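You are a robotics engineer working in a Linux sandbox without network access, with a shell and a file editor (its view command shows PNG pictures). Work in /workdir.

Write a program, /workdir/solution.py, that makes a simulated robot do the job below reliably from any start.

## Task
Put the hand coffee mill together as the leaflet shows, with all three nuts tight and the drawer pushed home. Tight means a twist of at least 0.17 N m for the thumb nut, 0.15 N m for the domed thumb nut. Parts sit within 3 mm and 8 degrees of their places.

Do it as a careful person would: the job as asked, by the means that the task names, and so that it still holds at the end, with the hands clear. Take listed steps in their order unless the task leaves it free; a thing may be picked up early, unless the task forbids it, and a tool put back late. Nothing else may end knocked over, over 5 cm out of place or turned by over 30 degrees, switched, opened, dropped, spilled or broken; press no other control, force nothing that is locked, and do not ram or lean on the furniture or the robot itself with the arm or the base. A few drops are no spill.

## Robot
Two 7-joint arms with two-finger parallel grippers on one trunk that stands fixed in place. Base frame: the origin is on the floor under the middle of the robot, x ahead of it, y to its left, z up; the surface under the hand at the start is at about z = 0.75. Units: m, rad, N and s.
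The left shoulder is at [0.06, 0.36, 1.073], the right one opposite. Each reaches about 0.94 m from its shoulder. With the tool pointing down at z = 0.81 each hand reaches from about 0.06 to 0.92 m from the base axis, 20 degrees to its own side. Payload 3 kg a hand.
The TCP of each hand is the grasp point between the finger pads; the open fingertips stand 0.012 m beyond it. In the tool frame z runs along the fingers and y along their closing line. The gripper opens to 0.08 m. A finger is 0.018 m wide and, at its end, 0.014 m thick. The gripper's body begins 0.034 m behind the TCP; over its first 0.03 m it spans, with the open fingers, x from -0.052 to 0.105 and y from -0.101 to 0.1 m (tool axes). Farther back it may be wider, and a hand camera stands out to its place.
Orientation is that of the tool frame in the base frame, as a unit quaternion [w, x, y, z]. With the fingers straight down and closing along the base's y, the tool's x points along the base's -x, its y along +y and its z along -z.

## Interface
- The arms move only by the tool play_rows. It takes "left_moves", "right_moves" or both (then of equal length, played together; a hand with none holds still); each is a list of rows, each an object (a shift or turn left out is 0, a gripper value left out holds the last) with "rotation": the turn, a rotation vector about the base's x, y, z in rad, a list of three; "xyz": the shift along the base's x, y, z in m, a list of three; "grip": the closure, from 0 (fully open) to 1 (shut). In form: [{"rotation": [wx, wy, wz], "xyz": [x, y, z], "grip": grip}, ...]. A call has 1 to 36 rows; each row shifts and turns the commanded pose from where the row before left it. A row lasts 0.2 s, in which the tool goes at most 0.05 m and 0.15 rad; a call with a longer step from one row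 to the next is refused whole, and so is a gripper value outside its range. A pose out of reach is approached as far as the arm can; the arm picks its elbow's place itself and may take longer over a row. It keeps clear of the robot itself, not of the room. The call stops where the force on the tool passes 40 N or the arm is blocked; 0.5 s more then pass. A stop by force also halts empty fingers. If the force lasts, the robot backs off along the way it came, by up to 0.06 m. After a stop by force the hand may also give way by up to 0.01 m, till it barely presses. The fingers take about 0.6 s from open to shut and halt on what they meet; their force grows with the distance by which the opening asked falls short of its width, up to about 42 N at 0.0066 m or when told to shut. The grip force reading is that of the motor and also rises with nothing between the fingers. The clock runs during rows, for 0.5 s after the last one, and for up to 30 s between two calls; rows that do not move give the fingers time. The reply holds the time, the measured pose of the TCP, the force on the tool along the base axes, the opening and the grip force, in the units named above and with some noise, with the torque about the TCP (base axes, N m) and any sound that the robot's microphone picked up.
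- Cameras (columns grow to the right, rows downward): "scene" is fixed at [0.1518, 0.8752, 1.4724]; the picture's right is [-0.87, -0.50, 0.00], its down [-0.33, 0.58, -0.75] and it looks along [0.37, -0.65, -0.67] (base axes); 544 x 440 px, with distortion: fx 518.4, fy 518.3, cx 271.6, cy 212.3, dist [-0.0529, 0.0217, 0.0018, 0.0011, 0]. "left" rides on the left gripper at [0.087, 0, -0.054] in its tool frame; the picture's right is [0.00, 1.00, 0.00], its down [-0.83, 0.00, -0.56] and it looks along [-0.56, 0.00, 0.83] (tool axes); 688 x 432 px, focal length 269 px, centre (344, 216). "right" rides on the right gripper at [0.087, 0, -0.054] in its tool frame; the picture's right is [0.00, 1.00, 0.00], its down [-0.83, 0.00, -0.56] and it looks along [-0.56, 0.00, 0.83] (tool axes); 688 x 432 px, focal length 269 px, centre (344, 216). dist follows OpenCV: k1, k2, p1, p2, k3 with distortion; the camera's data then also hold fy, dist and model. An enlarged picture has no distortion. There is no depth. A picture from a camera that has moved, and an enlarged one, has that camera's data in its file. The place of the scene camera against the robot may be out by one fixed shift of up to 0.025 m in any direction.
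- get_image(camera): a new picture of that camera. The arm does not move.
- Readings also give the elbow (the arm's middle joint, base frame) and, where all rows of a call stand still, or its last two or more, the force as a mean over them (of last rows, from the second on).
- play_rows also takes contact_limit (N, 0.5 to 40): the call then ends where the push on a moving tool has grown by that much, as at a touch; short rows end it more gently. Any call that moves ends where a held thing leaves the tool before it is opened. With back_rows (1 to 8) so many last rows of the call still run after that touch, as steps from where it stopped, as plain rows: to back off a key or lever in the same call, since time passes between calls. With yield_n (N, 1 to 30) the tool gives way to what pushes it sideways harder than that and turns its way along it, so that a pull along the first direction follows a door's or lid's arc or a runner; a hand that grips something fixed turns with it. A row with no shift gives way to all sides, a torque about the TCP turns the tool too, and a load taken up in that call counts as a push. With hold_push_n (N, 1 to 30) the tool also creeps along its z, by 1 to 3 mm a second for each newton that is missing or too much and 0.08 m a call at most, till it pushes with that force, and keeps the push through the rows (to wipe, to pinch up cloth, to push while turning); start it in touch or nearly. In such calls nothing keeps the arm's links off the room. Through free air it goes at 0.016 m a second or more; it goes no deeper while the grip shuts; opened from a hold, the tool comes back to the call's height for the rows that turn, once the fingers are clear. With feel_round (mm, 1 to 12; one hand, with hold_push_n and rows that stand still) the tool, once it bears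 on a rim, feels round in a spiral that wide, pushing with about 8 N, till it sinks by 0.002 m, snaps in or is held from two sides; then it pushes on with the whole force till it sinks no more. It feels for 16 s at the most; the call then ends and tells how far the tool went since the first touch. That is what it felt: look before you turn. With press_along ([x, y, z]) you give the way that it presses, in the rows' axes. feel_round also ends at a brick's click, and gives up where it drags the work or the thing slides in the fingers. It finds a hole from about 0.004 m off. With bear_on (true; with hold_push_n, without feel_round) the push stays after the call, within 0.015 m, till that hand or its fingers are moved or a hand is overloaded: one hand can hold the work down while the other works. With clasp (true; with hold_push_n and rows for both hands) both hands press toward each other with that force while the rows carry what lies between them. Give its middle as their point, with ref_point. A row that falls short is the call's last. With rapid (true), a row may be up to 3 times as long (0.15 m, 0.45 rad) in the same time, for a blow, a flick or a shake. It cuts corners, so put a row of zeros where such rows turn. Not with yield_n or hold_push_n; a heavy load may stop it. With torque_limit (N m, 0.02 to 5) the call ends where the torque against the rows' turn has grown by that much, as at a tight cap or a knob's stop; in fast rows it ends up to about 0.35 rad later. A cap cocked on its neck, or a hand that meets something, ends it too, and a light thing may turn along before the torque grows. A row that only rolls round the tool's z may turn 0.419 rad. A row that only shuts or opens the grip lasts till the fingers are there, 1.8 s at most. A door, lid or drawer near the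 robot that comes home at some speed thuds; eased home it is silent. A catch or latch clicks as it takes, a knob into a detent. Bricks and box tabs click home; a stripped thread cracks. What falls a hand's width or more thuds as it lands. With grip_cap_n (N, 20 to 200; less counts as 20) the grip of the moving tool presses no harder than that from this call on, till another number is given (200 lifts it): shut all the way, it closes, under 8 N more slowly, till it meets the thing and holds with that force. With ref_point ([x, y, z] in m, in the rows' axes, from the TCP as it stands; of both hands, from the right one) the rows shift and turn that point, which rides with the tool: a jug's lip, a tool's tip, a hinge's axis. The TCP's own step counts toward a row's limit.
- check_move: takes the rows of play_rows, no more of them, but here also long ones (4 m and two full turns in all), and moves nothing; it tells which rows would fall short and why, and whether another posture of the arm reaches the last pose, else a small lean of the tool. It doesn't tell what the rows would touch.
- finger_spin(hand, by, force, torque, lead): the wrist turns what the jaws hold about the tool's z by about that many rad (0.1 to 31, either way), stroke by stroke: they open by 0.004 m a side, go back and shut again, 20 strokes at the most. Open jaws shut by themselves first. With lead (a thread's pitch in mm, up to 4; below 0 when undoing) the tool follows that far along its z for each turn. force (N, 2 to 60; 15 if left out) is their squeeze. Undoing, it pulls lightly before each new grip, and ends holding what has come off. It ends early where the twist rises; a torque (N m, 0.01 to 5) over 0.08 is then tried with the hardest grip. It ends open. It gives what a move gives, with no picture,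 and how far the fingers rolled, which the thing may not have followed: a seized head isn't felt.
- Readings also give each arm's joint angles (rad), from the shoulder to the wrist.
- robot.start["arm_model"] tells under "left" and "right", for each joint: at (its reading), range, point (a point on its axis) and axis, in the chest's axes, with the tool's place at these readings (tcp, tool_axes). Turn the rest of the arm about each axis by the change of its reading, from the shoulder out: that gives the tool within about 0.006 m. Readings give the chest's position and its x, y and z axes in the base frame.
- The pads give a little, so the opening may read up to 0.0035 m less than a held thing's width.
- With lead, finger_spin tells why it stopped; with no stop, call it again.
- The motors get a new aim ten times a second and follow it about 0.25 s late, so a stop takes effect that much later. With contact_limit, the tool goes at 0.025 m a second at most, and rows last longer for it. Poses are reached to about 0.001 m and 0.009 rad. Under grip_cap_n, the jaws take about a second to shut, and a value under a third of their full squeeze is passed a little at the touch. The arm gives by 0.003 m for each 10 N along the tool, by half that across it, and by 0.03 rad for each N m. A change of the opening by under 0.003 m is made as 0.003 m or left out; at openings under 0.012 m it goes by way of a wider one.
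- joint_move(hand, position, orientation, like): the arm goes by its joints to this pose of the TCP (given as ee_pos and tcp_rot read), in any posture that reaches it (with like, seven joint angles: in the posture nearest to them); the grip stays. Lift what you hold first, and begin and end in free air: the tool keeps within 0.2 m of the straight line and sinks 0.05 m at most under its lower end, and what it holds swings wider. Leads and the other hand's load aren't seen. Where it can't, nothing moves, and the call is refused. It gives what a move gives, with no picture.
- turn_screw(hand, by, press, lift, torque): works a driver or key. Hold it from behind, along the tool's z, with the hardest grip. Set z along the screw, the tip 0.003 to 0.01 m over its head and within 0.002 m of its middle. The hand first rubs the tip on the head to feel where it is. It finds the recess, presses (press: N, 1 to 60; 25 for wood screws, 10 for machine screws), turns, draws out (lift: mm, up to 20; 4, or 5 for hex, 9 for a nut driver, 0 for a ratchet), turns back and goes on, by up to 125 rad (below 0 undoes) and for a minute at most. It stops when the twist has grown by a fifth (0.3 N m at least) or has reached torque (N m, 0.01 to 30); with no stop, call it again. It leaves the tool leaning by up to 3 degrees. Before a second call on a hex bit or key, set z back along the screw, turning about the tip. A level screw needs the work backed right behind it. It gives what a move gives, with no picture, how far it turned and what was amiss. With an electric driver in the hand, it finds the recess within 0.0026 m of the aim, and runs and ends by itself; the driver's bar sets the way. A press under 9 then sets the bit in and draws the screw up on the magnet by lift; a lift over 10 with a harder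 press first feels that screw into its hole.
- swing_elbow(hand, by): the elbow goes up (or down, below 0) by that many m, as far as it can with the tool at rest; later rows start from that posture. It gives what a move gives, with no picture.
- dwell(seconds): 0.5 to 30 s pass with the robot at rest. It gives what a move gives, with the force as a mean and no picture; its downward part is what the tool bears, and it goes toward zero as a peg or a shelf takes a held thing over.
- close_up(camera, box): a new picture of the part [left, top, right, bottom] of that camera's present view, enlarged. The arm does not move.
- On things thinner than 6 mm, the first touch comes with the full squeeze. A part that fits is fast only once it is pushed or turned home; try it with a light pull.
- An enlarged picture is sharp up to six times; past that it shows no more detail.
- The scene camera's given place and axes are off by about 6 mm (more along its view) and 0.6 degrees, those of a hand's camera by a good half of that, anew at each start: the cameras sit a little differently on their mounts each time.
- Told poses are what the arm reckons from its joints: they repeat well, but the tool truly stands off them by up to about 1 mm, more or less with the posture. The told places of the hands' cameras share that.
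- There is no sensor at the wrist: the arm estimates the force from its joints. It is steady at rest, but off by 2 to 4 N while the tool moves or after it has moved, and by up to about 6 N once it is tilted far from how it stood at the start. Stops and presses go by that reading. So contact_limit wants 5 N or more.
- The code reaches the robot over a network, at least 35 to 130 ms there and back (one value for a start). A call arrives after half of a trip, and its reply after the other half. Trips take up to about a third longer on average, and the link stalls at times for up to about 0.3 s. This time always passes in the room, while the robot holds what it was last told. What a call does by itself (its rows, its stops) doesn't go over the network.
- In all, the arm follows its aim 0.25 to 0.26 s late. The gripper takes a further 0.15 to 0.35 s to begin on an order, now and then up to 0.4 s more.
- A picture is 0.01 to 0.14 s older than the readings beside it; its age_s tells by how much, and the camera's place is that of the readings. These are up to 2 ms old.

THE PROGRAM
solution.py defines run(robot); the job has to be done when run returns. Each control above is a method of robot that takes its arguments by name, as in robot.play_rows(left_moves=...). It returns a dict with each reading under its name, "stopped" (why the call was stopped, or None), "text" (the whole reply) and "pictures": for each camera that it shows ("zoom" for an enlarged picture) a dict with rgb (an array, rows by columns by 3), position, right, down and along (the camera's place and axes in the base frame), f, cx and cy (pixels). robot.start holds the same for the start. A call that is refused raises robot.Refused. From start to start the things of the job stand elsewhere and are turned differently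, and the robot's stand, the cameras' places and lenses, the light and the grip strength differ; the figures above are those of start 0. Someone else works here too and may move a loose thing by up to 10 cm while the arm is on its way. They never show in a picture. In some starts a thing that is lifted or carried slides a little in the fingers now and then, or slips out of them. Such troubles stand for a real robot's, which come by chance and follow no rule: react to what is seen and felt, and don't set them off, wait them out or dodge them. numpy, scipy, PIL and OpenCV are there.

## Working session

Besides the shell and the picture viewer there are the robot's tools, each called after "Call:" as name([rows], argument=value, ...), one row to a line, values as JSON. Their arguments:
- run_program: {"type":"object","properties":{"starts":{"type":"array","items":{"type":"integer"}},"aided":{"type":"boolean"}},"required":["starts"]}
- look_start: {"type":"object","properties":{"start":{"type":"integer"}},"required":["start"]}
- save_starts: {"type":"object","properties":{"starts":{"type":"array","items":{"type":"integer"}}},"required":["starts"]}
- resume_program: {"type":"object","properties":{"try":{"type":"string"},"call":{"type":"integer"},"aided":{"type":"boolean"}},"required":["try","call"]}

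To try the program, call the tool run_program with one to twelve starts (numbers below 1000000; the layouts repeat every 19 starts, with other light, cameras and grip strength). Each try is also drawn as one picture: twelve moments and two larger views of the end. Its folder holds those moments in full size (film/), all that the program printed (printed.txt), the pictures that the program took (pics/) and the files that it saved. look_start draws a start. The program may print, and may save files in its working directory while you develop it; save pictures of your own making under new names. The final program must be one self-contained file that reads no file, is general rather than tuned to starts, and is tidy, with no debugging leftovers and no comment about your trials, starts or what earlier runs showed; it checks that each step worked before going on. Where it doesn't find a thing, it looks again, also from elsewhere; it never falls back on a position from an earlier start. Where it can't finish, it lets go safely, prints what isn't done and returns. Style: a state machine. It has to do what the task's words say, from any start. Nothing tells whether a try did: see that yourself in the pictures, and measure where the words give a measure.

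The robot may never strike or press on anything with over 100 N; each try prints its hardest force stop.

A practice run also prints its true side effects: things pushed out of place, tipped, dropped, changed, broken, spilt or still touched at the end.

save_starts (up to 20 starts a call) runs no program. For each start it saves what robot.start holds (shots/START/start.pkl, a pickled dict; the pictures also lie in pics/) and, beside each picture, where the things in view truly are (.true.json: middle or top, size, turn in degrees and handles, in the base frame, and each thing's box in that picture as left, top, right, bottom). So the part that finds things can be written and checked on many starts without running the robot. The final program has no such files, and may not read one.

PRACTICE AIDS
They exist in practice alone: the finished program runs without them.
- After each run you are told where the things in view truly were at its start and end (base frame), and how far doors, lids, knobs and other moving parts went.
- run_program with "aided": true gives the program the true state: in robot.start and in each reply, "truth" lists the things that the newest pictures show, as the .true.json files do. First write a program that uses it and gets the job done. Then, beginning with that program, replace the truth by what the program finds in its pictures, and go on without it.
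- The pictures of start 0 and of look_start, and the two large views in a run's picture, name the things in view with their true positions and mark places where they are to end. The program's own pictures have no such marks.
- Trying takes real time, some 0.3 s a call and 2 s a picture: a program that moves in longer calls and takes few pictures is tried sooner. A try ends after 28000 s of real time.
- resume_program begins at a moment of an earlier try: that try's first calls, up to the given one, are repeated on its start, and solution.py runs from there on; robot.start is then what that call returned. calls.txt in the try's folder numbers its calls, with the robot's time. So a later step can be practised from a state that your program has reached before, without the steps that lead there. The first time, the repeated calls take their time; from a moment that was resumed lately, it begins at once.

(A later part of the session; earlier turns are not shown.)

```bash
cd /workdir; cat dev/h_job.py
```

```text
# --------------------------------------------------------------------------- the job

PLINTH = 75 * MM            # how far before its entry the drawer's far end lies on the case's plinth
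STEP_UP = 8 * MM            # how much too high it is brought there
# How far past home each push on the drawer aims, and how near to home it has then to be seen, mm. A push that aims
# past home ends at the drawer's stop, so each leaves less to be asked of the picture.
PUSHES = ((1, 1), (3, 2.5), (6, 3))
HOME = 1.5 * MM             # how near to its seat a nut has to be seen
SETBACKS_A_STEP, MOVES_A_STEP = 10, 16
TIME_ALLOWED = 4000         # s


class State(Enum):
    SURVEY = auto()         # find the parts and the obstacles
    PLAN = auto()           # choose what to do next
    FIND = auto()           # look for a part whose place is not known
    MEASURE = auto()        # see how the spindle's square is turned
    GRASP = auto()
    CARRY = auto()
    SEAT = auto()           # put the held part into its place on the mill
    CHECK = auto()          # see that it sits there
    SET_DOWN = auto()       # put the held part on the table
    SHOVE = auto()          # push a part that no hand can take into another place or pose
    TIGHTEN = auto()
    PUSH = auto()           # push the drawer home
    RECOVER = auto()        # get free after a setback
    LEAVE = auto()          # take the hands clear and tell what is not done
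    END = auto()


class Job:
    """The state machine. Each state is a method that returns the next one, or raises a setback."""

    def __init__(self, robot):
        self.crew = Crew(robot)
        self.bench = self.crew.bench
        self.step = self.bench.case         # the first part of the leaflet that is not done
        self.move = None
        self.ways_out = {}                  # for a hand in a tight place, the pose that frees it
        self.setbacks, self.moves = Counter(), Counter()
        self.surveyed = self.measured = False

    def run(self):
        state = State.SURVEY
        while state is not State.END:
            try:
                state = getattr(self, state.name.lower())()
            except Exception as trouble:
                state = self.take_note(trouble)

    def take_note(self, trouble):
        """Books a setback; after every few, the whole table is looked over afresh."""
        print(f"{self.step.name}: {trouble}")
        self.setbacks[self.step] += 1
        if self.setbacks[self.step] % 4 == 0:
            self.surveyed = False
        if isinstance(trouble, Dropped):
            self.lose_hold()
        return State.RECOVER if self.setbacks[self.step] < SETBACKS_A_STEP + 4 else State.LEAVE

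    def lose_hold(self):
        hold, self.crew.hold = self.crew.hold, None
        if hold:
            frame = hold.arm.tool @ inverse(hold.grip)
            hold.part.frame, hold.part.known = shifted(frame, Z * (TABLE - lowest(hold.part.shape, frame))), False

    def come_out(self):
        while self.ways_out:
            arm, tool = self.ways_out.popitem()
            arm.go(tool)

    # ---- choosing and finding

    def survey(self):
        self.crew.survey()
        self.surveyed = True
        return State.PLAN

    def missing(self):
        """A part that has to be found before going on."""
        return next((part for part in self.bench.parts
                     if not part.known and (part is self.step or part.frame is not None)), None)

    def plan(self):
        bench = self.bench
        if all(part.done for part in bench.parts):
            return State.LEAVE
        part = self.step = next(part for part in bench.parts if not part.done)
        bench.caution, clock = 1, max(arm.reading["t"] for arm in bench.arms)
        if self.setbacks[part] >= SETBACKS_A_STEP or self.moves[part] >= MOVES_A_STEP or clock > TIME_ALLOWED:
            return State.LEAVE
        if not self.surveyed:
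            return State.SURVEY
        if self.missing():
            return State.FIND
        if part.mounted:
            return State.PUSH if part is bench.drawer else State.TIGHTEN
        if part is bench.crank and not self.measured:
            return State.MEASURE
        self.moves[part] += 1
        if part is bench.case:
            self.move = None if self.moves[part] > 8 or bench.roomy(part.frame, 1 / self.moves[part]) else bench.relocation()
            part.done = self.move is None
            return State.PLAN if part.done else State.GRASP
        self.move = bench.safest(lambda: bench.moves(part))
        return State.GRASP if self.move else State.SHOVE

    def find(self):
        crew, part = self.crew, self.missing()
        if part is self.bench.case:
            views = [view for view, in crew.tour(STEPS[:1])]
            crew.spot_case(views)
            crew.measure_case(views)
            return State.PLAN
        if part.frame is None or not (part is self.step and crew.search_entry(part)
                                      or crew.examine(part, part.frame) or crew.search_near(part)):
            if not crew.search_table(part, self.setbacks[self.step]):
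                part.frame = None
                raise Setback(f"the {part.name} is nowhere to be seen")
        if part is self.step:
            self.bench.admit(part)
        return State.PLAN

    def measure(self):
        crew, bench, arm = self.crew, self.bench, self.bench.left
        bench.kept_side = next((side for _, side, _, _ in bench.brakes(bench.built(bench.crank))), math.nan)
        crew.call_in(arm)
        square = carry(bench.spindle.frame, Z * SQUARE * MM)
        for tool in islice(bench.viewpoints(arm, square, 0.01, heading_of(arm.tool), (0,)), 0, None, 3):
            with suppress(NoWay):
                crew.travel(arm, tool)
                crew.sight_case(arm)
                self.measured = crew.sight_square(arm)
            if self.measured:
                return State.PLAN
        raise Setback("the spindle's square is not to be seen")

    # ---- taking and placing

    def grasp(self):
        crew, hold = self.crew, self.move.hold
        arm, part, before = hold.arm, hold.part, hold.part.frame
        crew.call_in(arm)
        if self.move.fitting and part is self.bench.drawer:
            crew.face_case(arm, heading_of(self.move.goal @ hold.grip))     # the held drawer hides the case
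        part.spoilt += (part.frame @ hold.grip,)
        crew.travel(arm, shifted(part.frame @ hold.grip, Z * HOVER), min(hold.width + TO_TAKE, SPAN))
        lying = lowest(part.shape, part.frame) < TABLE + 3 * MM and tilt_of(part.frame) < 0.1
        part.known = crew.sight(arm, part, LYING if lying else ANYHOW)
        if not part.known or apart(part.frame, before) > 5 * MM or np.linalg.norm(turn_between(part.frame, before)) > 0.2:
            part.spoilt = part.spoilt[:-1]
            return State.PLAN
        tool = part.frame @ hold.grip
        self.ways_out[arm] = shifted(tool, Z * HOVER)
        arm.go(shifted(tool, Z * 18 * MM))
        if arm.feel(tool) > 2 * MM:
            raise Setback(f"the fingers met something on the way down to the {part.name}")
        arm.settle(tool)
        arm.grip(0)
        if not hold.width - 4 * MM < arm.opening < hold.width + 2 * MM:
            arm.grip(min(hold.width + TO_TAKE, SPAN))
            part.known = False
            raise Setback(f"the fingers did not close on the {part.name} as they should")
        crew.hold, part.spoilt = hold._replace(grip=inverse(part.frame) @ arm.tool), ()
        self.ways_out.clear()
        arm.shift(Z * (8 * MM if part is self.bench.case else RISE))
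        lifted = arm.tool @ inverse(crew.hold.grip)
        self.check_hold()
        sagged = np.linalg.norm(turn_between(part.frame, lifted) * (1, 1, 0)) > 0.1
        if lying and self.move.fitting and (sagged or apart(crew.hold.grip, hold.grip) > 4 * MM):
            raise Setback(f"the {part.name} has begun to slide in the fingers")
        return State.CARRY

    def check_hold(self):
        if not self.crew.gauge():
            raise Setback(f"the {self.crew.hold.part.name} does not sit in the fingers as it should")

    def bring(self, tool):
        """Takes the load to a tool pose, round the mill rather than over it."""
        hold = self.crew.hold
        for beside in islice(self.bench.detours(hold, tool), 1):
            with suppress(NoWay):
                self.crew.travel(hold.arm, beside)
        self.crew.travel(hold.arm, tool)

    def carry(self):
        hold, goal = self.crew.hold, self.move.goal
        if not self.move.fitting:
            self.bring(shifted(goal @ hold.grip, Z * 14 * MM))
            return State.SET_DOWN
        if apart(hold.grip, self.move.hold.grip) > 2 * MM or not np.allclose(hold.grip, self.move.hold.grip, atol=0.08):
            goal = self.bench.landing(hold, self.bench.cloud(hold.part), {})[1]
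        if goal is None:
            raise Setback(f"the {hold.part.name} has turned in the fingers")
        gate = shifted(goal @ hold.grip, self.bench.way(hold.part) * hold.part.gates[0] * MM)
        self.bring(shifted(gate, Z * STEP_UP) if hold.part is self.bench.drawer else gate)
        return State.SEAT

    def aim(self, gate):
        """The tool pose that puts the held part at its entry, from fresh measures of both."""
        crew, bench = self.crew, self.bench
        arm, part = crew.hold.arm, crew.hold.part
        self.check_hold()
        crew.sight_case(arm)
        over_spindle = part.entry[2, 3] + gate * part.way[2] > 0.13
        if over_spindle:
            crew.sight_square(arm)
        entry = bench.nearest_entry(part)
        if np.linalg.norm(turn_between(part.frame, entry)) > 0.85:
            raise Setback(f"the {part.name} has turned in the fingers")
        if over_spindle:
            entry[:2, 3] = bench.spindle.frame[:2, 3]
        return entry @ crew.hold.grip

    def advance(self, gate, end):
        """Takes the held part from one distance before its entry to a lesser one, or else back; tells which."""
        arm, part = self.crew.hold.arm, self.crew.hold.part
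        tool, way = self.aim(gate), self.bench.way(part)
        if apart(arm.tool, shifted(tool, way * gate)) > 3 * MM:
            arm.go(shifted(tool, way * gate))
            tool = self.aim(gate)
        arm.settle(shifted(tool, way * gate))
        goal, allowed = shifted(tool, way * end), 2 * MM if end > 0 else part.slack - end
        if arm.feel(goal) < allowed or arm.wriggle(goal, -way) < allowed:
            return True
        arm.go(shifted(tool, way * gate))
        return False

    def slide_in(self):
        """Sets the drawer's far end on the plinth, which gives it its height, and slides it in as far as the hand
        has room; tells whether it went."""
        self.check_hold()
        arm, drawer, grip, width = self.crew.hold
        entry, way, cloud = self.bench.nearest_entry(drawer), self.bench.way(drawer), self.bench.cloud(drawer)
        tool = pivoted(entry, entry[:3, 3], entry[:3, 0] * -0.015) @ grip
        for back, up in ((drawer.gates[0] * MM, STEP_UP), (PLINTH, STEP_UP), (PLINTH, 0)):
            arm.settle(shifted(tool, way * back + Z * up))
        spare = min(room(shifted(tool, Z * rise), width + TO_LET_GO, cloud, 1) for rise in (0, CLEAR))
        goal = shifted(tool, -way * np.clip(spare - 5 * MM, 0, 10 * MM))
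        short = arm.feel(goal)
        for _ in range(3):
            if short > 3 * MM:
                short = arm.wriggle(goal, -way)
                goal = shifted(arm.tool, -way * short)
                short = arm.feel(goal)
        return short < 12 * MM

    def seat(self):
        crew, bench = self.crew, self.bench
        arm, part = crew.hold.arm, crew.hold.part
        way, stops = bench.way(part), np.array([*part.gates, -1]) * MM
        self.ways_out[arm], self.measured = arm.tool, False
        if not (self.slide_in() if part is bench.drawer else
                all(any(self.advance(*stage) for _ in range(3)) for stage in zip(stops, stops[1:]))):
            raise Setback(f"the {part.name} will not go in")
        part.frame, part.mounted = bench.on_way(part, arm.tool @ inverse(crew.hold.grip)), True
        width, crew.hold = crew.hold.width, None
        self.ways_out.clear()
        arm.grip(width + TO_LET_GO)
        arm.shift(Z * CLEAR)
        arm.shift(way * max(part.gates[0] * MM - CLEAR, 10 * MM))
        return State.CHECK

    def check(self):
        hold, part = self.move.hold, self.step
        self.crew.sight_case(hold.arm)
        part.known = self.crew.sight(hold.arm, part, SEATED, swung(part.frame, hold.grip, SAGS))
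        if not self.bench.admit(part):
            raise Setback(f"the {part.name} does not sit in its place")
        return State.PLAN

    def set_down(self):
        crew, seen = self.crew, self.crew.gauge()
        arm, part, grip, width = crew.hold
        if seen and np.linalg.norm(turn_between(part.frame, self.move.goal)) < 0.25:
            arm.settle(shifted(self.move.goal @ grip, Z * 10 * MM))
        foot = min(lowest(part.shape, arm.tool @ inverse(grip)) + 1 * MM, underside(arm.tool))
        arm.feel(shifted(arm.tool, Z * (TABLE - foot)))
        self.lose_hold()
        arm.grip(min(width + TO_LET_GO, SPAN))
        arm.shift(Z * HOVER)
        if tilt_of(part.frame) < 0.3:
            part.frame = upright(part.frame)
            part.known = crew.sight(arm, part, LYING)
        return State.PLAN

    def shove(self):
        crew, bench, part = self.crew, self.bench, self.step
        shove = bench.safest(lambda: bench.shoves(part))
        part.known, part.spoilt = False, ()
        if shove:
            arm, pushed, start, end = shove
            crew.call_in(arm)
            crew.travel(arm, shifted(start, Z * HOVER), 0)
            self.ways_out[arm] = arm.tool
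            if arm.feel(start) < 2 * MM:
                arm.feel(end, FIRM if pushed is bench.case else TOUCH)
                bench.note(pushed, shifted(pushed.frame, (arm.tool - start)[:3, 3] * (1, 1, 0)))
                pushed.known = False
        raise Setback("no hand could take it as it lay")

    # ---- screwing and pushing

    def over_nut(self, nut, heading):
        """The tool pose that grips a nut on its thread, and how far the nut has yet to go down."""
        crew, bench = self.crew, self.bench
        crew.sight_case(bench.left)
        home = bench.home(nut)[:3, 3]
        nut.frame = pose((*home[:2], nut.frame[2, 3]))
        if not crew.sight(bench.left, nut, ON_AXIS):
            nut.mounted = nut.known = False
            raise Setback(f"the {nut.name} is not on its thread")
        return bench.screw_tool(nut, nut.frame[:3, 3], heading), nut.frame[2, 3] - home[2]

    def run_down(self, nut, heading, sweep):
        """Screws a nut on till it has come home and the fingers slip on it, then tries whether it is tight."""
        arm = self.bench.left
        tool, gap = self.over_nut(nut, heading)
        arm.go(shifted(tool, Z * 14 * MM))
        if arm.feel(tool) > 2 * MM:
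            raise Setback(f"the fingers met something on the way down to the {nut.name}")
        stroke, gaps = arm.stroke_rows(sweep, nut.pinches[0].width * MM, SCREW_OPENING), [gap]
        while len(gaps) < 9 or gaps[-9] - gaps[-1] > 1 * MM:
            arm.settle(tool)
            arm.play(stroke * (36 // len(stroke)))
            tool, gap = self.over_nut(nut, heading)
            gaps.append(gap)
            if max(gaps[-3:]) < HOME:
                arm.settle(tool)
                tight = arm.withstands(nut.twist * (1.05 if max(gaps[-5:]) < HOME else 1.2))
                arm.go(tool)
                if tight:
                    return
        raise Setback(f"the {nut.name} does not go home")

    def stop_crank(self):
        """Puts the right hand in the way of the crank's knob; returns that side and the window left for the nut."""
        crew, bench = self.crew, self.bench
        crew.park(bench.left)
        for bench.caution, least in product(CAUTIONS, (FAIR_SWEEP, LEAST_SWEEP)):
            for stop, side, heading, sweep in bench.brakes(bench.cloud(bench.dome, bench.crank), least):
                if abs(wrap(side - yaw_of(bench.crank.frame))) > KNOB_ROOM:
                    with suppress(NoWay):
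                        crew.travel(bench.right, stop @ pose(-Z * STAND_OFF), 0)
                        self.ways_out[bench.right] = bench.right.tool
                        bench.right.go(stop)
                        return side, heading, sweep
        raise Setback("there is no room to stop the crank")

    def turn_crank(self, heading, sweep):
        """Turns the crank, by its tight nut, to the side where the leaflet shows it."""
        bench, arm = self.bench, self.bench.left
        for _ in range(12):
            self.crew.sight_crank(arm)
            ahead = wrap(yaw_of(bench.crank.frame) - yaw_of(bench.case.frame) - 3.06) + 3.06
            if ahead < 0.06:
                return
            angle = min(ahead, sweep)
            arm.settle(self.over_nut(bench.dome, heading)[0])
            arm.play(arm.stroke_rows(angle, bench.dome.pinches[0].width * MM, SCREW_OPENING))
            bench.crank.frame = bench.crank.frame @ pose(yaw=-angle)

    def tighten(self):
        crew, bench, nut = self.crew, self.bench, self.step
        left, right = bench.arms
        if nut is bench.dome:
            side, heading, sweep = self.stop_crank()
        else:
            heading, sweep = bench.safest(lambda: [bench.window(nut, bench.cloud(nut), LEAST_SWEEP)]) or (None, None)
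            if sweep is None:
                raise Setback("there is no room to turn it")
            crew.call_in(left)
        crew.travel(left, shifted(bench.screw_tool(nut, nut.frame[:3, 3], heading), Z * HOVER), SCREW_OPENING)
        self.ways_out[left] = left.tool
        self.run_down(nut, heading, sweep)
        nut.done = True
        if nut is bench.dome:
            bench.crank.frame = pose(bench.crank.frame[:3, 3], yaw=side + 0.3)
            right.go(self.ways_out.pop(right))
            self.turn_crank(heading, sweep)
        self.come_out()
        return State.PLAN

    def face_drawer(self, arm, grip):
        """Looks at the drawer from before it; returns whether it was seen, and the way from its knob's home to its
        knob. The grip is the pose of the fingers at that home, in the case's axes."""
        crew, bench, drawer = self.crew, self.bench, self.bench.drawer
        way = bench.way(drawer)
        crew.travel(arm, shifted(bench.case.frame @ grip, way * (drawer.rest_of_way * MM + RUN_UP) + Z * OUTLOOK), 0)
        crew.sight_case(arm)
        places = [shifted(bench.home(drawer), way * out) for out in np.arange(0, 0.11, 0.012)]
        far = [*places[:5], *map(bench.hanging, places[4:])]
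        seen = crew.sight(arm, drawer, (0.003, 0.003, 0.002, 0.02, 0.02, 0.02), [bench.hanging(drawer.frame)], far)
        return seen, carry(drawer.frame, DRAWER_KNOB) - carry(bench.home(drawer), DRAWER_KNOB)

    def lift_drawer(self, arm, touch):
        """Takes the hanging drawer by its knob, which the fingers would touch at a pose, and slides it in level."""
        bench, drawer = self.bench, self.bench.drawer
        way = bench.way(drawer)
        self.ways_out[arm] = shifted(touch, way * RUN_UP + Z * HOVER)
        arm.follow(between(arm.tool, shifted(touch, way * RUN_UP), stride=0.02), KNOB_OPENING)
        arm.feel(shifted(touch, -way * 16 * MM))
        arm.grip(0)
        grip, entry = inverse(drawer.frame) @ arm.tool, bench.case.frame @ drawer.entry
        arm.feel(pose(bench.on_way(drawer, drawer.frame)[:3, 3], entry[:3, :3]) @ grip, FIRM)
        arm.feel(shifted(entry, -way * 12 * MM) @ grip)
        drawer.frame = arm.tool @ inverse(grip)
        arm.grip(KNOB_OPENING)
        self.come_out()

    def push(self):
        bench, drawer = self.bench, self.bench.drawer
        arm, tool = bench.safest(lambda: [bench.pusher(bench.cloud(drawer))]) or (None, None)
        if arm is None:
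            raise Setback("there is no room to push it")
        self.crew.call_in(arm)
        grip = inverse(bench.case.frame) @ tool
        seen, off = self.face_drawer(arm, grip)
        for beyond, allowed in PUSHES:
            if seen and off[2] < -5 * MM:
                self.lift_drawer(arm, shifted(bench.case.frame @ grip, off))
                seen, off = self.face_drawer(arm, grip)
            tool, way = bench.case.frame @ grip, bench.way(drawer)
            arm.go(shifted(tool, off + way * (max(drawer.rest_of_way * MM - off @ way, 0) + RUN_UP)))
            self.ways_out[arm] = arm.tool
            out = arm.feel(shifted(tool, -way * beyond * MM), 12) - beyond * MM
            drawer.frame = shifted(bench.home(drawer), way * max(out, 0))
            self.come_out()
            seen, off = self.face_drawer(arm, grip)
            if seen and out < 6 * MM and off @ way < allowed * MM:
                drawer.done = True
                return State.PLAN
        drawer.known = drawer.mounted = seen
        raise Setback("the drawer does not go home")

    # ---- getting free

    def recover(self):
        crew, bench = self.crew, self.bench
        if crew.hold and crew.hold.arm.opening < 0.4 * crew.hold.width:
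            self.lose_hold()
        self.come_out()
        hold = crew.hold
        if hold is None:
            return State.PLAN
        cloud = np.vstack([bench.cloud(hold.part), bench.case.cloud[:0 if hold.part is bench.case else None]])
        here = hold.part.middle(hold.arm.tool @ inverse(hold.grip))
        spots = [here[:2], *bench.free_spots(here, cloud)]
        for goal, _ in bench.set_downs(hold, spots, cloud, heading_of(hold.arm.tool)):
            self.move = Move(hold, goal, False)
            return State.CARRY
        self.move = Move(hold, hold.arm.tool @ inverse(hold.grip), False)
        return State.SET_DOWN

    def leave(self):
        hold, self.crew.hold = self.crew.hold, None
        for arm in self.bench.arms:
            with suppress(Exception):
                if hold and hold.arm is arm:
                    arm.feel(at_height(arm.tool, TABLE + 15 * MM))
                    arm.grip(min(arm.opening + TO_TAKE, SPAN))
                self.crew.park(arm)
        undone = [part.name for part in self.bench.parts if not part.done]
        print(f"Not done: {', '.join(undone)}." if undone else "The mill is put together.")
        return State.END


def run(robot):
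    Job(robot).run()
```

```bash
cd /workdir; cat dev/t47.py; cat dev/lg.sh; cat dev/z_debug.py | head -120; ls runs/046_start135 | grep pk | tail -20
```

```text
exec(open('/workdir/dev/t22.py').read())
d='runs/046_start126'; c=Crew(R(d)); b=c.bench; p=b.case; arm=b.left
V=[view(d,k,b.left) for k in shots(d,0,39)][::3]
C=[view(d,k,b.left) for k in shots(d,40,48)]
def fit(views,guess,reach,m0=np.eye(4),L=MOUNT):
    def place(n):
        frame,mount=nudged(guess,n[:6]),nudged(m0,n[6:]); return [(v,p.shape,inverse(v.told@mount)@frame) for v in views]
    t=time.time(); n,met=adjust(place,np.zeros(12),(0.01,0.01,0.0005,0.001,0.001,0.05,*L),reach)
    print('  %s -> %s met %.2f'%(fmt(guess)[:-10],fmt(nudged(guess,n[:6]))[:-10],met),(n[6:9]/MM).round(1),n[9:].round(4),'%.1fs'%(time.time()-t)); return nudged(guess,n[:6]),nudged(m0,n[6:])
G=[pose((x*MM,y*MM,TABLE),yaw=math.radians(88.7)) for x,y in((669.8,256.6),(675.9,274.6),(672.8,265.6),(674,264))]
for name,W in(('far',V),('all',V+C),('close',C)):
  for r in(.006,.012,.024):
    print(name,r)
    for g in G: f,m=fit(W,g,r)
for v in V+C: v.camera=v.told@m
for k,v in enumerate(V+C): overlay(v,p.shape,f,'/tmp/o%d.png'%k)
#!/bin/sh
# lg.sh dir from to
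sed -e 's/ q \[.*//' -e 's/stopped in row.*as much as was asked.*/touch/' -e 's/; the commanded pose.*//' -e 's/ (the readings.*//' -e 's/np.float64//g' -e 's/  */ /g' runs/$1/log.txt | awk -v a=$2 -v b=$3 '$1>=a && $1<=b' | grep -v "call play_rows.*touch" | cut -c1-${4:-150}


# ---- development only
import pickle, time, traceback, sys
_LOG=open('log.txt','w',buffering=1); _N=[0]; _T=[0.0]; _C=[0]; _J=[None]; _TAG=['']; _CAP=[2800]
def log(*a): print('%6.1f c%d'%(_T[0],_C[0]),*a,file=_LOG)
def fmt(T): return '[%.1f %.1f %.1f] y%.1f t%.1f'%(*(T[:3,3]/MM),math.degrees(yaw_of(T)),math.degrees(tilt_of(T)))
def _draw(placed,tag):
    ims={}
    for view,shape,rel in placed:
        if id(view) not in ims: ims[id(view)]=(255*(view.rgb[:,:,::-1]/255.)**0.7).astype(np.uint8).copy()
        im=ims[id(view)]; t=Trace(view,shape,rel,0.6*MM)
        if len(t.points):
            m=t.likeness(np.zeros(len(t.points)),0.2*MM)[0].max(1)
            for (u,v),k in zip(t.pixels,m): cv2.circle(im,(int(u*16),int(v*16)),12,(0,255,0) if k>0.4 else (0,0,255),-1,cv2.LINE_AA,4)
    for k,im in enumerate(ims.values()): cv2.imwrite('d%03d_%s%d.jpg'%(_N[0],tag,k),im,[1,80])
    _N[0]+=1
def _name(shape):
    j=_J[0]; return next((p.name.split()[0] for p in j.bench.parts if p.shape is shape),'square')
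_locate=locate
def locate(shapes,views,guess,leeway,reach):
    f,m=_locate(shapes,views,guess,leeway,reach); who=sys._getframe(1).f_code.co_name
    if who=='fit': who=sys._getframe(2).f_code.co_name
    if who not in('spot','<listcomp>','<genexpr>','sight_square','best_of') and _J[0].bench.case.frame is not None:
        b=_J[0].bench; n=_name(shapes[0]); rel=inverse(b.case.frame)@f
        if who=='match' and sys._getframe(2).f_locals['best']>m and sys._getframe(2).f_locals['guess'] is not sys._getframe(2).f_locals['guesses'][0]: return f,m
        log('   fit d%03d'%_N[0],who,n,'met %.2f'%m,'d',((f[:3,3]-guess[:3,3])/MM).round(1),np.degrees(turn_between(guess,f)).round(1),fmt(f) if n=='case' or np.linalg.norm(rel[:2,3])>.2 else 'rel '+fmt(rel))
        _draw(laid(shapes,views,f),n)
    elif who=='sight_square': _J[0]._sq=(views,shapes); _J[0]._sqm=getattr(_J[0],'_sqm',[])[-3:]+[round(m,2)]
    return f,m
def _after(cls,name,fn):
    old=getattr(cls,name)
    def new(self,*a,**k):
        r=old(self,*a,**k); fn(self,r,*a,**k); return r
    setattr(cls,name,new)
def _sq(c,r,arm):
    f=c.bench.spindle.frame@pose(Z*SQUARE*MM); log('   square d%03d'%_N[0],[float(x) for x in _J[0]._sqm],r,fmt(inverse(c.bench.case.frame)@f)); _draw(laid(_J[0]._sq[1],_J[0]._sq[0],f),'square')
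_after(Crew,'sight_square',_sq)
def _spot(c,r,part,views,*a):
    white=c.bench.left.white
    log('   spot',part.name,' | '.join('%.2f %s'%(s,fmt(f)) for s,f in r[:(5 if part.tint is None else 3)]),'tint',[np.round(t,2).tolist() for t in [v.tint(part.shape,r[0][1],white) for v in views] if t is not None][:2] if r else '')
_after(Crew,'spot',_spot)
def _mo(c,r,part,views,guesses,reach):
    guess=guesses[0]
    log('   make_out d%03d'%_N[0],part.name,'met %.2f ev %.0f'%(r[1],evidence(part.shape,views,r[0])/MM),fmt(guess),'->',fmt(r[0])); _draw(laid([part.shape],views,r[0]),'ex')
_after(Crew,'make_out',_mo)
def _cal(c,r,arm,views,*a):
    P=laid([c.bench.case.shape],views,c.bench.case.frame)
    log('   calib',arm.side,(arm.mount[:3,3]/MM).round(2),turn_between(np.eye(4),arm.mount).round(4),'met %.2f'%support(P),fmt(c.bench.case.frame))
_after(Crew,'calibrate',_cal)
def _ori(c,r,views):
    f=c.bench.case.frame; F=[f@pose(yaw=k*math.pi/2) for k in range(4)]
    log('   orient',fmt(f),'tops',[round(float(support(laid([c.bench.case.shape],views,g))),2) for g in F[:2]],'fronts',[round((matches(laid([c.opening],views,g))-.3).sum()) for g in F])
_after(Crew,'orient_case',_ori)
_after(Arm,'feel',lambda a,r,t,*x:log('   feel short %.1f'%(r/MM),'F',a.reading[a.side+'_ft_force'],'side',((a.tool[:3,3]-t[:3,3])/MM).round(1)))
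_after(Arm,'grip',lambda a,r,o:log('   grip %.1f'%(a.opening/MM),a.reading[a.side+'_finger_force']))
_travel=Crew.travel
def travel(c,arm,goal,*a):
    t0,q0=arm.tool,arm.joints
    try: _travel(c,arm,goal,*a)
    except Setback as e:
        log('   travel:',e,'from',fmt(t0),'h%.2f'%heading_of(t0),q0.round(2).tolist(),'to',fmt(goal),'h%.2f'%heading_of(goal),'now',fmt(arm.tool)); _save(_J[0],'plan'); raise
Crew.travel=travel
_after(Arm,'wriggle',lambda a,r,t,*x:log('   wriggle short %.1f'%(r/MM),'F',a.reading[a.side+'_ft_force'],'side',((a.tool[:3,3]-t[:3,3])/MM).round(1)))
_follow=Arm.follow
def follow(a,poses,*x,**k):
    tr=a.track(poses) if len(poses)>6 else None; _follow(a,poses,*x,**k)
    if tr and (np.abs(tr[-1]-a.joints).max()>.15): log('   track',tr[-1].round(2),'real',a.joints.round(2))
Arm.follow=follow
_call=Arm.call
def _tour(c,r,steps):
    if len(steps)>1: pickle.dump(([[dict(rgb=cv2.imencode('.png',v.rgb)[1],told=v.told,f=v.f,centre=v.centre) for v in g] for g in r],_J[0]._start.get('truth')),open('tour.pk','wb'))
_after(Crew,'tour',_tour)
TIME_ALLOWED=2400
def call(self,name,**k):
    _C[0]+=1; t0=_T[0]
    if _T[0]>_CAP[0] or _C[0]>1800: raise KeyboardInterrupt('cap')
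    try: r=getattr(self.robot,name)(**k)
    except self.robot.Refused as e: log('   REFUSED',name,e); raise Refused(f'{name} was refused: {e}')
    _T[0]=r.get('t',_T[0])
    if r.get('stopped') or name in('joint_move','swing_elbow','finger_spin'): log('   call',name,'%.1fs'%(_T[0]-t0),r.get('stopped'),r.get('fingers rolled',''),'q',np.round(r.get(self.side+'_joint angles',[]),2).tolist())
    if f'{self.side}_ee_pos' in r: self.reading=r
    if 'left the tool' in (r.get('stopped') or ''): raise Dropped('the part slipped out of the fingers')
    return r
Arm.call=call
def _wrap(name):
    old=getattr(Job,name)
    def new(self):
        t0=time.process_time(); m=self.move
        log(name.upper(),self.step.name)
        _save(self,name)
        try: r=old(self)
        except Setback as e: log('  SETBACK',e); raise
        except Exception: log('  SETBACK ERROR',traceback.format_exc()); raise
        if name=='plan' and r is State.GRASP:
            m=self.move; t=m.hold.part.frame@m.hold.grip; g=m.goal@m.hold.grip
            log('  move',m.hold.arm.side,m.hold.part.name,'at',fmt(m.hold.part.frame),'h%.1f>%.1f lean %.2f>%.2f'%(heading_of(t),heading_of(g),math.atan2(t[2,0],-t[2,2]),math.atan2(g[2,0],-g[2,2])),'fit' if m.fitting else 'to '+fmt(m.goal),'cpu %.1f'%(time.process_time()-t0))
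        return r
    setattr(Job,name,new)
def _save(j,name):
    if name=='plan':
        b=j.bench
        pickle.dump(dict(fixed=b.fixed.astype(np.float32),parts=[(p.frame,p.known,p.mounted,p.done,p.spoilt) for p in b.parts],arms=[(a.mount,a.calibrated,{k:v for k,v in a.reading.items() if k not in('pictures','truth')}) for a in b.arms],start=None),open('st%03d.pk'%_C[0],'wb'))
for _s in State:
    if _s is not State.END: _wrap(_s.name.lower())
def run(robot):
    j=_J[0]=Job(robot); j._start=robot.start; pickle.dump(robot.start,open('start.pk','wb'))
    try: j.run()
    except BaseException: log(traceback.format_exc()); print(traceback.format_exc()[-600:])
    log('END cpu %.0f'%time.process_time())
st376.pk
st401.pk
st502.pk
st533.pk
st550.pk
st551.pk
st552.pk
st553.pk
st554.pk
st555.pk
st556.pk
st557.pk
st558.pk
st559.pk
st560.pk
st561.pk
st562.pk
st563.pk
start.pk
tour.pk
```

```bash
cd /workdir; grep -n "drawer" runs/046_start135/log.txt | head -30 | cut -c1-220
```

```text
9:  75.8 c47    spot drawer 0.31 [812.7 -92.5 751.0] y-54.9 t0.1 | 0.18 [903.3 -29.0 750.9] y125.1 t0.1 | 0.05 [496.1 528.9 749.7] y-179.8 t0.0 tint [[0.33, -0.19], [0.17, -0.1]]
274: 887.2 c502   move right drawer at [812.7 -92.5 751.0] y-54.9 t0.1 h0.6>0.6 lean -0.30>-0.30 to [443.4 -45.7 750.0] y-54.9 t0.1 cpu 0.9
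275: 887.2 c502 GRASP drawer
279: 926.4 c516    fit d139 match drawer met 0.70 d [ 0.6  0.7 -1.1] [-0.1  0.2 -0. ] [813.3 -91.8 749.9] y-54.9 t0.2
282: 933.4 c524    fit d140 match drawer met 0.69 d [ 0.3 -0.8  0.6] [-0.2 -0.1 -0.1] [812.9 -92.8 770.4] y-55.0 t0.3
283: 933.4 c524 CARRY drawer
284: 937.2 c525 SET_DOWN drawer
285: 937.2 c526    fit d141 match drawer met 0.69 d [-0.5  0.1  0.2] [ 0.3  0.3 -0.1] [443.5 -46.4 764.2] y-55.1 t0.5
289: 943.6 c533    fit d142 match drawer met 0.72 d [ 0.1 -0.2 -0.1] [-0.1  0.1 -0.1] [443.2 -46.1 749.9] y-54.6 t0.1
290: 943.6 c533 PLAN drawer
291: 943.6 c533   move left drawer at [443.2 -46.1 749.9] y-54.6 t0.1 h0.6>-1.4 lean -0.30>-0.30 fit cpu 0.3
292: 943.6 c533 GRASP drawer
295: 962.0 c541    fit d144 match drawer met 0.70 d [-0.8 -1.  -0.5] [ 0.2 -0.2  0.1] [442.4 -47.1 749.5] y-54.5 t0.1
298: 968.2 c548    fit d145 match drawer met 0.64 d [ 0.3 -0.8  0.4] [-0.2 -0.2  0.1] [442.1 -47.3 770.1] y-54.4 t0.2
299: 968.2 c548 CARRY drawer
303: 975.4 c550 RECOVER drawer
304: 975.4 c550 CARRY drawer
307: 976.6 c551 RECOVER drawer
308: 976.6 c551 CARRY drawer
311: 977.6 c552 RECOVER drawer
312: 977.6 c552 CARRY drawer
315: 978.8 c553 RECOVER drawer
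316: 978.8 c553 CARRY drawer
319: 979.7 c554 RECOVER drawer
320: 979.7 c554 CARRY drawer
323: 980.7 c555 RECOVER drawer
324: 980.7 c555 CARRY drawer
327: 981.7 c556 RECOVER drawer
328: 981.7 c556 CARRY drawer
331: 982.6 c557 RECOVER drawer
```

```bash
cd /workdir; sed -n 286,312p runs/046_start135/log.txt | cut -c1-330; cat dev/t7.py | head -30; cat dev/res.sh; cat dev/z_res.py; cat dev/mock.py
```

```text
 941.2 c530    call play_rows 1.4s stopped in row 3 (right hand): the force on the tool changed by as much as was asked; the commanded pose now lies on the row's line, as far along as the tool got  q [0.98, 0.48, -0.11, 2.44, 0.52, -0.08, -0.24]
 941.2 c530    feel short 1.8 F [-0.3, -0.1, 1.1] side [0.2 0.1 1.8]
 942.4 c531    grip 13.6 0.1
 943.6 c533    fit d142 match drawer met 0.72 d [ 0.1 -0.2 -0.1] [-0.1  0.1 -0.1] [443.2 -46.1 749.9] y-54.6 t0.1
 943.6 c533 PLAN drawer
 943.6 c533   move left drawer at [443.2 -46.1 749.9] y-54.6 t0.1 h0.6>-1.4 lean -0.30>-0.30 fit cpu 0.3
 943.6 c533 GRASP drawer
 950.6 c535    call joint_move 3.7s None  q [-0.3, -0.42, -0.0, 2.4, -0.0, 1.17, -0.3]
 956.2 c539    fit d143 sight_case case met 0.85 d [ 0.3 -1.3 -0.8] [-0.1 -0.1 -0. ] [656.1 203.5 748.8] y-169.9 t0.1
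 962.0 c541    fit d144 match drawer met 0.70 d [-0.8 -1.  -0.5] [ 0.2 -0.2  0.1] [442.4 -47.1 749.5] y-54.5 t0.1
 964.5 c543    feel short 0.6 F [0.2, -0.9, -0.4] side [0.5 0.1 0.6]
 967.3 c546    grip 4.6 28.5
 968.2 c548    fit d145 match drawer met 0.64 d [ 0.3 -0.8  0.4] [-0.2 -0.2  0.1] [442.1 -47.3 770.1] y-54.4 t0.2
 968.2 c548 CARRY drawer
 972.5 c549    track [ 0.22  0.42 -0.33  2.42 -2.13 -0.51  0.72] real [-0.06  0.41 -0.02  2.38 -2.35 -0.44  0.92]
 975.4 c550    travel: the left arm finds no way from [419.9 272.4 815.9] y100.1 t162.8 h-1.39 [-0.06, 0.41, -0.02, 2.38, -2.35, -0.44, 0.92] to [586.9 381.2 805.2] y99.9 t163.0 h-1.40 now [452.4 264.1 887.8] y100.1 t162.8
 975.4 c550   SETBACK the left arm finds no way
 975.4 c550 RECOVER drawer
 975.4 c550 CARRY drawer
 976.6 c551    travel: the left arm finds no way from [452.4 264.1 887.8] y100.1 t162.8 h-1.39 [-0.36, 0.34, 0.43, 2.2, -2.86, -0.57, 1.55] to [452.5 264.1 799.2] y100.1 t163.0 h-1.39 now [450.9 262.8 894.8] y99.9 t162.4
 976.6 c551   SETBACK the left arm finds no way
 976.6 c551 RECOVER drawer
 976.6 c551 CARRY drawer
 977.6 c552    travel: the left arm finds no way from [450.9 262.8 894.8] y99.9 t162.4 h-1.39 [-0.37, 0.32, 0.44, 2.22, -2.84, -0.58, 1.53] to [451.1 262.7 799.2] y100.1 t163.0 h-1.39 now [450.1 262.8 901.0] y100.2 t162.1
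 977.6 c552   SETBACK the left arm finds no way
 977.6 c552 RECOVER drawer
 977.6 c552 CARRY drawer
exec(open('/workdir/dev/off.py').read())
class R:
    def __init__(s,d): s.start=pickle.load(open(d+'/start.pk','rb'))
def load(d,n):
    r=R(d); c=Crew(r); b=c.bench; s=pickle.load(open(f'{d}/st{n:03d}.pk','rb')); b.fixed=s['fixed']
    for p,v in zip(b.parts,s['parts']): p.frame,p.known,p.mounted,p.done,p.spoilt=v
    for a,v in zip(b.arms,s['arms']): a.mount,a.calibrated,a.reading=v
    return c,b
if __name__=='__main__':
    c,b=load('runs/018_start39',18); a=b.left
    print(a.limits.round(2), a.joints, fmt(a.tool), fmt(b.right.tool))
    for place,h,l in STATIONS:
        for st in (0*X,.07*X,.07*Y):
            t=stance((0,0,0),h,l); t=shifted(t,place-(t@CAMERA)[:3,3]+st)
            w=carry(t,-.207*Z); j=a.solve(t)
            print(place,st,'%.3f'%np.linalg.norm(w-a.pivots[0]),None if j is None else j.round(2))
#!/bin/sh
# res.sh dir call [extra python]
cat > /workdir/dev/z_x1.py <<EE

def run(robot):
  try:
    j=resumed(robot,'$1',$2); b=j.bench; c=j.crew; j.measured=True
    global TIME_ALLOWED
    TIME_ALLOWED=_T[0]+${4:-300}; _CAP[0]=TIME_ALLOWED+200
    $3
    j.survey0=j.survey
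    def first():
        j.survey=j.survey0; return State.PLAN
    j.survey=first; j.run()
  except BaseException: log(traceback.format_exc())
EE
sh /workdir/dev/build.sh "z_debug.py z_res.py z_x1.py"

class _Proxy:
    def __init__(s,robot,start): s._r=robot; s.start=start
    def __getattr__(s,n): return getattr(s._r,n)
def resumed(robot,d,n):
    d='/workdir/runs/'+d; j=_J[0]=Job(_Proxy(robot,pickle.load(open(d+'/start.pk','rb')))); j._start=j.bench.left.robot.start
    pickle.dump(j._start,open('start.pk','wb'))
    b=j.bench; s=pickle.load(open(f'{d}/st{n:03d}.pk','rb')); b.fixed=s['fixed'].astype(float); j.surveyed=True
    for p,v in zip(b.parts,s['parts']): p.frame,p.known,p.mounted,p.done,p.spoilt=v
    for a,v in zip(b.arms,s['arms']): a.mount,a.calibrated,a.reading=v
    for a in b.arms: a.play([{}])
    _T[0]=max(a.reading['t'] for a in b.arms); _C[0]=n
    j.step=next(p for p in b.parts if not p.done)
    return j
exec(open('/workdir/dev/off.py').read())
import traceback
class Mock:
    class Refused(Exception): pass
    def __init__(s,k):
        s.start=pickle.load(open(f'/workdir/shots/{k}/start.pkl','rb')); s.r={k:v for k,v in s.start.items() if k!='pictures'}; s.t=0; s.n=0; s.block=0; s.pics=0; s.jm=0; s.se=0
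        s.A={n:Arm(s,n) for n in('left','right')}; s.q={n:a.joints for n,a in s.A.items()}; s.o={n:.08 for n in s.A}; s.watch=None
    def reply(s,**k):
        s.n+=1
        for n,a in s.A.items():
            T=a.links(s.q[n])[0]; x,y,z,w=Rotation.from_matrix(T[:3,:3]).as_quat()
            s.r.update({n+'_ee_pos':T[:3,3],n+'_tcp_rot':[w,x,y,z],n+'_joint angles':s.q[n],n+'_opening':s.o[n]})
        return dict(s.r,stopped=None,**k)
    def play_rows(s,left_moves=None,right_moves=None,contact_limit=None,**kw):
        n='left' if left_moves else 'right'; rows=left_moves or right_moves; a=s.A[n]; T=a.links(s.q[n])[0]; assert 0<len(rows)<=36
        for r in rows:
            d,w=np.array(r.get('xyz',[0,0,0.])),np.array(r.get('rotation',[0,0,0.]))
            if np.linalg.norm(d)>.05 or np.linalg.norm(w)>(.419 if np.linalg.norm(np.cross(w,T[:3,2]))<.02 else .15): raise s.Refused('row too long %s %s'%(d,w))
            T=nudged(T,np.r_[d,w]); s.t+=.2
            for _ in range(4): s.q[n]=np.clip(a._approach(T,s.q[n])[0],*a.limits.T)
            if 'grip' in r:
                o=.08*(1-r['grip']); s.t+=.6
                if o>s.block: s.block=0
                s.o[n]=max(o,s.block)
            if s.watch: s.watch(n,a.links(s.q[n])[0],s.q[n])
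        s.t+=.6; return s.reply()
    def joint_move(s,hand,position,orientation,like):
        s.jm+=1; s.t+=2; q0=s.q[hand]; s.q[hand]=np.array(like)
        for u in np.linspace(0,1,12):
            q=q0+(s.q[hand]-q0)*u
            if s.watch: s.watch(hand,s.A[hand].links(q)[0],q)
        return s.reply()
    def swing_elbow(s,hand,by):
        a=s.A[hand]; T=a.links(s.q[hand])[0]; s.se+=1; s.t+=1.2
        for _ in range(60):
            q=s.q[hand]; t,pv,ax=a.links(q); J=np.vstack([np.cross(ax,t[:3,3]-pv).T,.3*ax.T]); n=np.linalg.svd(J)[2][-1]
            c=[a._approach(T,a._approach(T,q+d*n)[0])[0] for d in(-.06,0,.06)]; c=[x for x in c if a.slack(x)>0] or [q]; s.q[hand]=min(c,key=a.droop)
        return s.reply()
def dry(k,verbose=False):
    B=bench(k); m=Mock(k); j=Job(m); b=j.bench; c=j.crew; near={}
    b.fixed=B.fixed
    for p,q in zip(b.parts,B.parts):
        p.frame,p.known=q.frame,q.known
        if not p.known: p.frame,p.known=pose((.36,.1+.06*b.parts.index(p),TABLE)),True
    def look(arm,points=None): m.pics+=1; return 1
    Arm.look=look; c.screened=lambda v:v
    def cal(arm,views,*a): arm.calibrated=True; assert len(views)>1; near['views '+arm.side]=len(views)
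    c.calibrate=cal; c.orient_case=lambda v:0
    def survey(): c.tour((0*X,-.07*X,.07*Y)); cal(b.left,c.circle_case(b.left))
    c.survey=survey
    c.sight=lambda arm,*a,**k:bool(c.look(arm)); c.sight_case=c.sight_crank=lambda arm:c.look(arm); c.sight_square=lambda arm:bool(c.look(arm))
    g=j.grasp
    def grasp():
        og=Arm.grip
        def gr(a,o):
            if o==0: m.block=j.move.hold.width
            og(a,o)
        Arm.grip=gr
        try: return g()
        finally: Arm.grip=og
    j.grasp=grasp
    def rd(nut,h,sw):
        a=b.left; t=j.over_nut(nut,h)[0]; a.go(t); q=a.joints; a.play(a.stroke_rows(sw,.025,SCREW_OPENING)); assert np.abs(a.joints-q).max()<.05,'stroke hits a limit'; nut.frame=shifted(nut.frame,-Z*nut.rest_of_way*MM); m.t+=nut.rest_of_way*6.28/sw*4.7
    j.run_down=rd
    def watch(n,T,q):
        a=m.A[n]; o='right' if n=='left' else 'left'; O=m.A[o]; oc=O.cloud(O.links(m.q[o])[0],m.q[o],m.o[o])
        own=j.move.hold.part if j.move else None
        for tag,cl in(('things',b.cloud(own,j.step)),('arm',oc)):
            d=min(room(T,m.o[n],cl,1) if tag=='things' else gap_to_boxes(carry(inverse(T),cl),HULL),a.forearm_room(q,cl))
            if d<(.001 if tag=='things' else .015): key=(tag,j.step.name,S[0],n); (verbose and print('NEAR',key,round(d*1000),fmt(T),round(a.forearm_room(q,cl)*1000))); near[key]=min(near.get(key,99),round(d*1000))
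    m.watch=watch; S=['']
    for st in State:
        if st is not State.END:
            def w(f=getattr(j,st.name.lower()),nm=st.name):
                S[0]=nm
                if verbose: print('%5.0f'%m.t,nm,j.step.name,m.q['left'].round(1))
                try: return f()
                except Setback as e:
                    print('   in',nm,[x.name for x in traceback.extract_tb(e.__traceback__)][1:],fmt(b.left.tool),m.q['left'].round(1)); raise
            setattr(j,st.name.lower(),w)
    t0=time.time(); j.run(); print('== %d: %.0f s, %d calls, %d pics, %d jm, %d se, cpu %.0f'%(k,m.t,m.n,m.pics,m.jm,m.se,time.time()-t0),near,flush=True); return j,m
if __name__=='__main__':
    SETBACKS_A_STEP=2
    for k in map(int,sys.argv[1:]): dry(k,len(sys.argv)==2)
```

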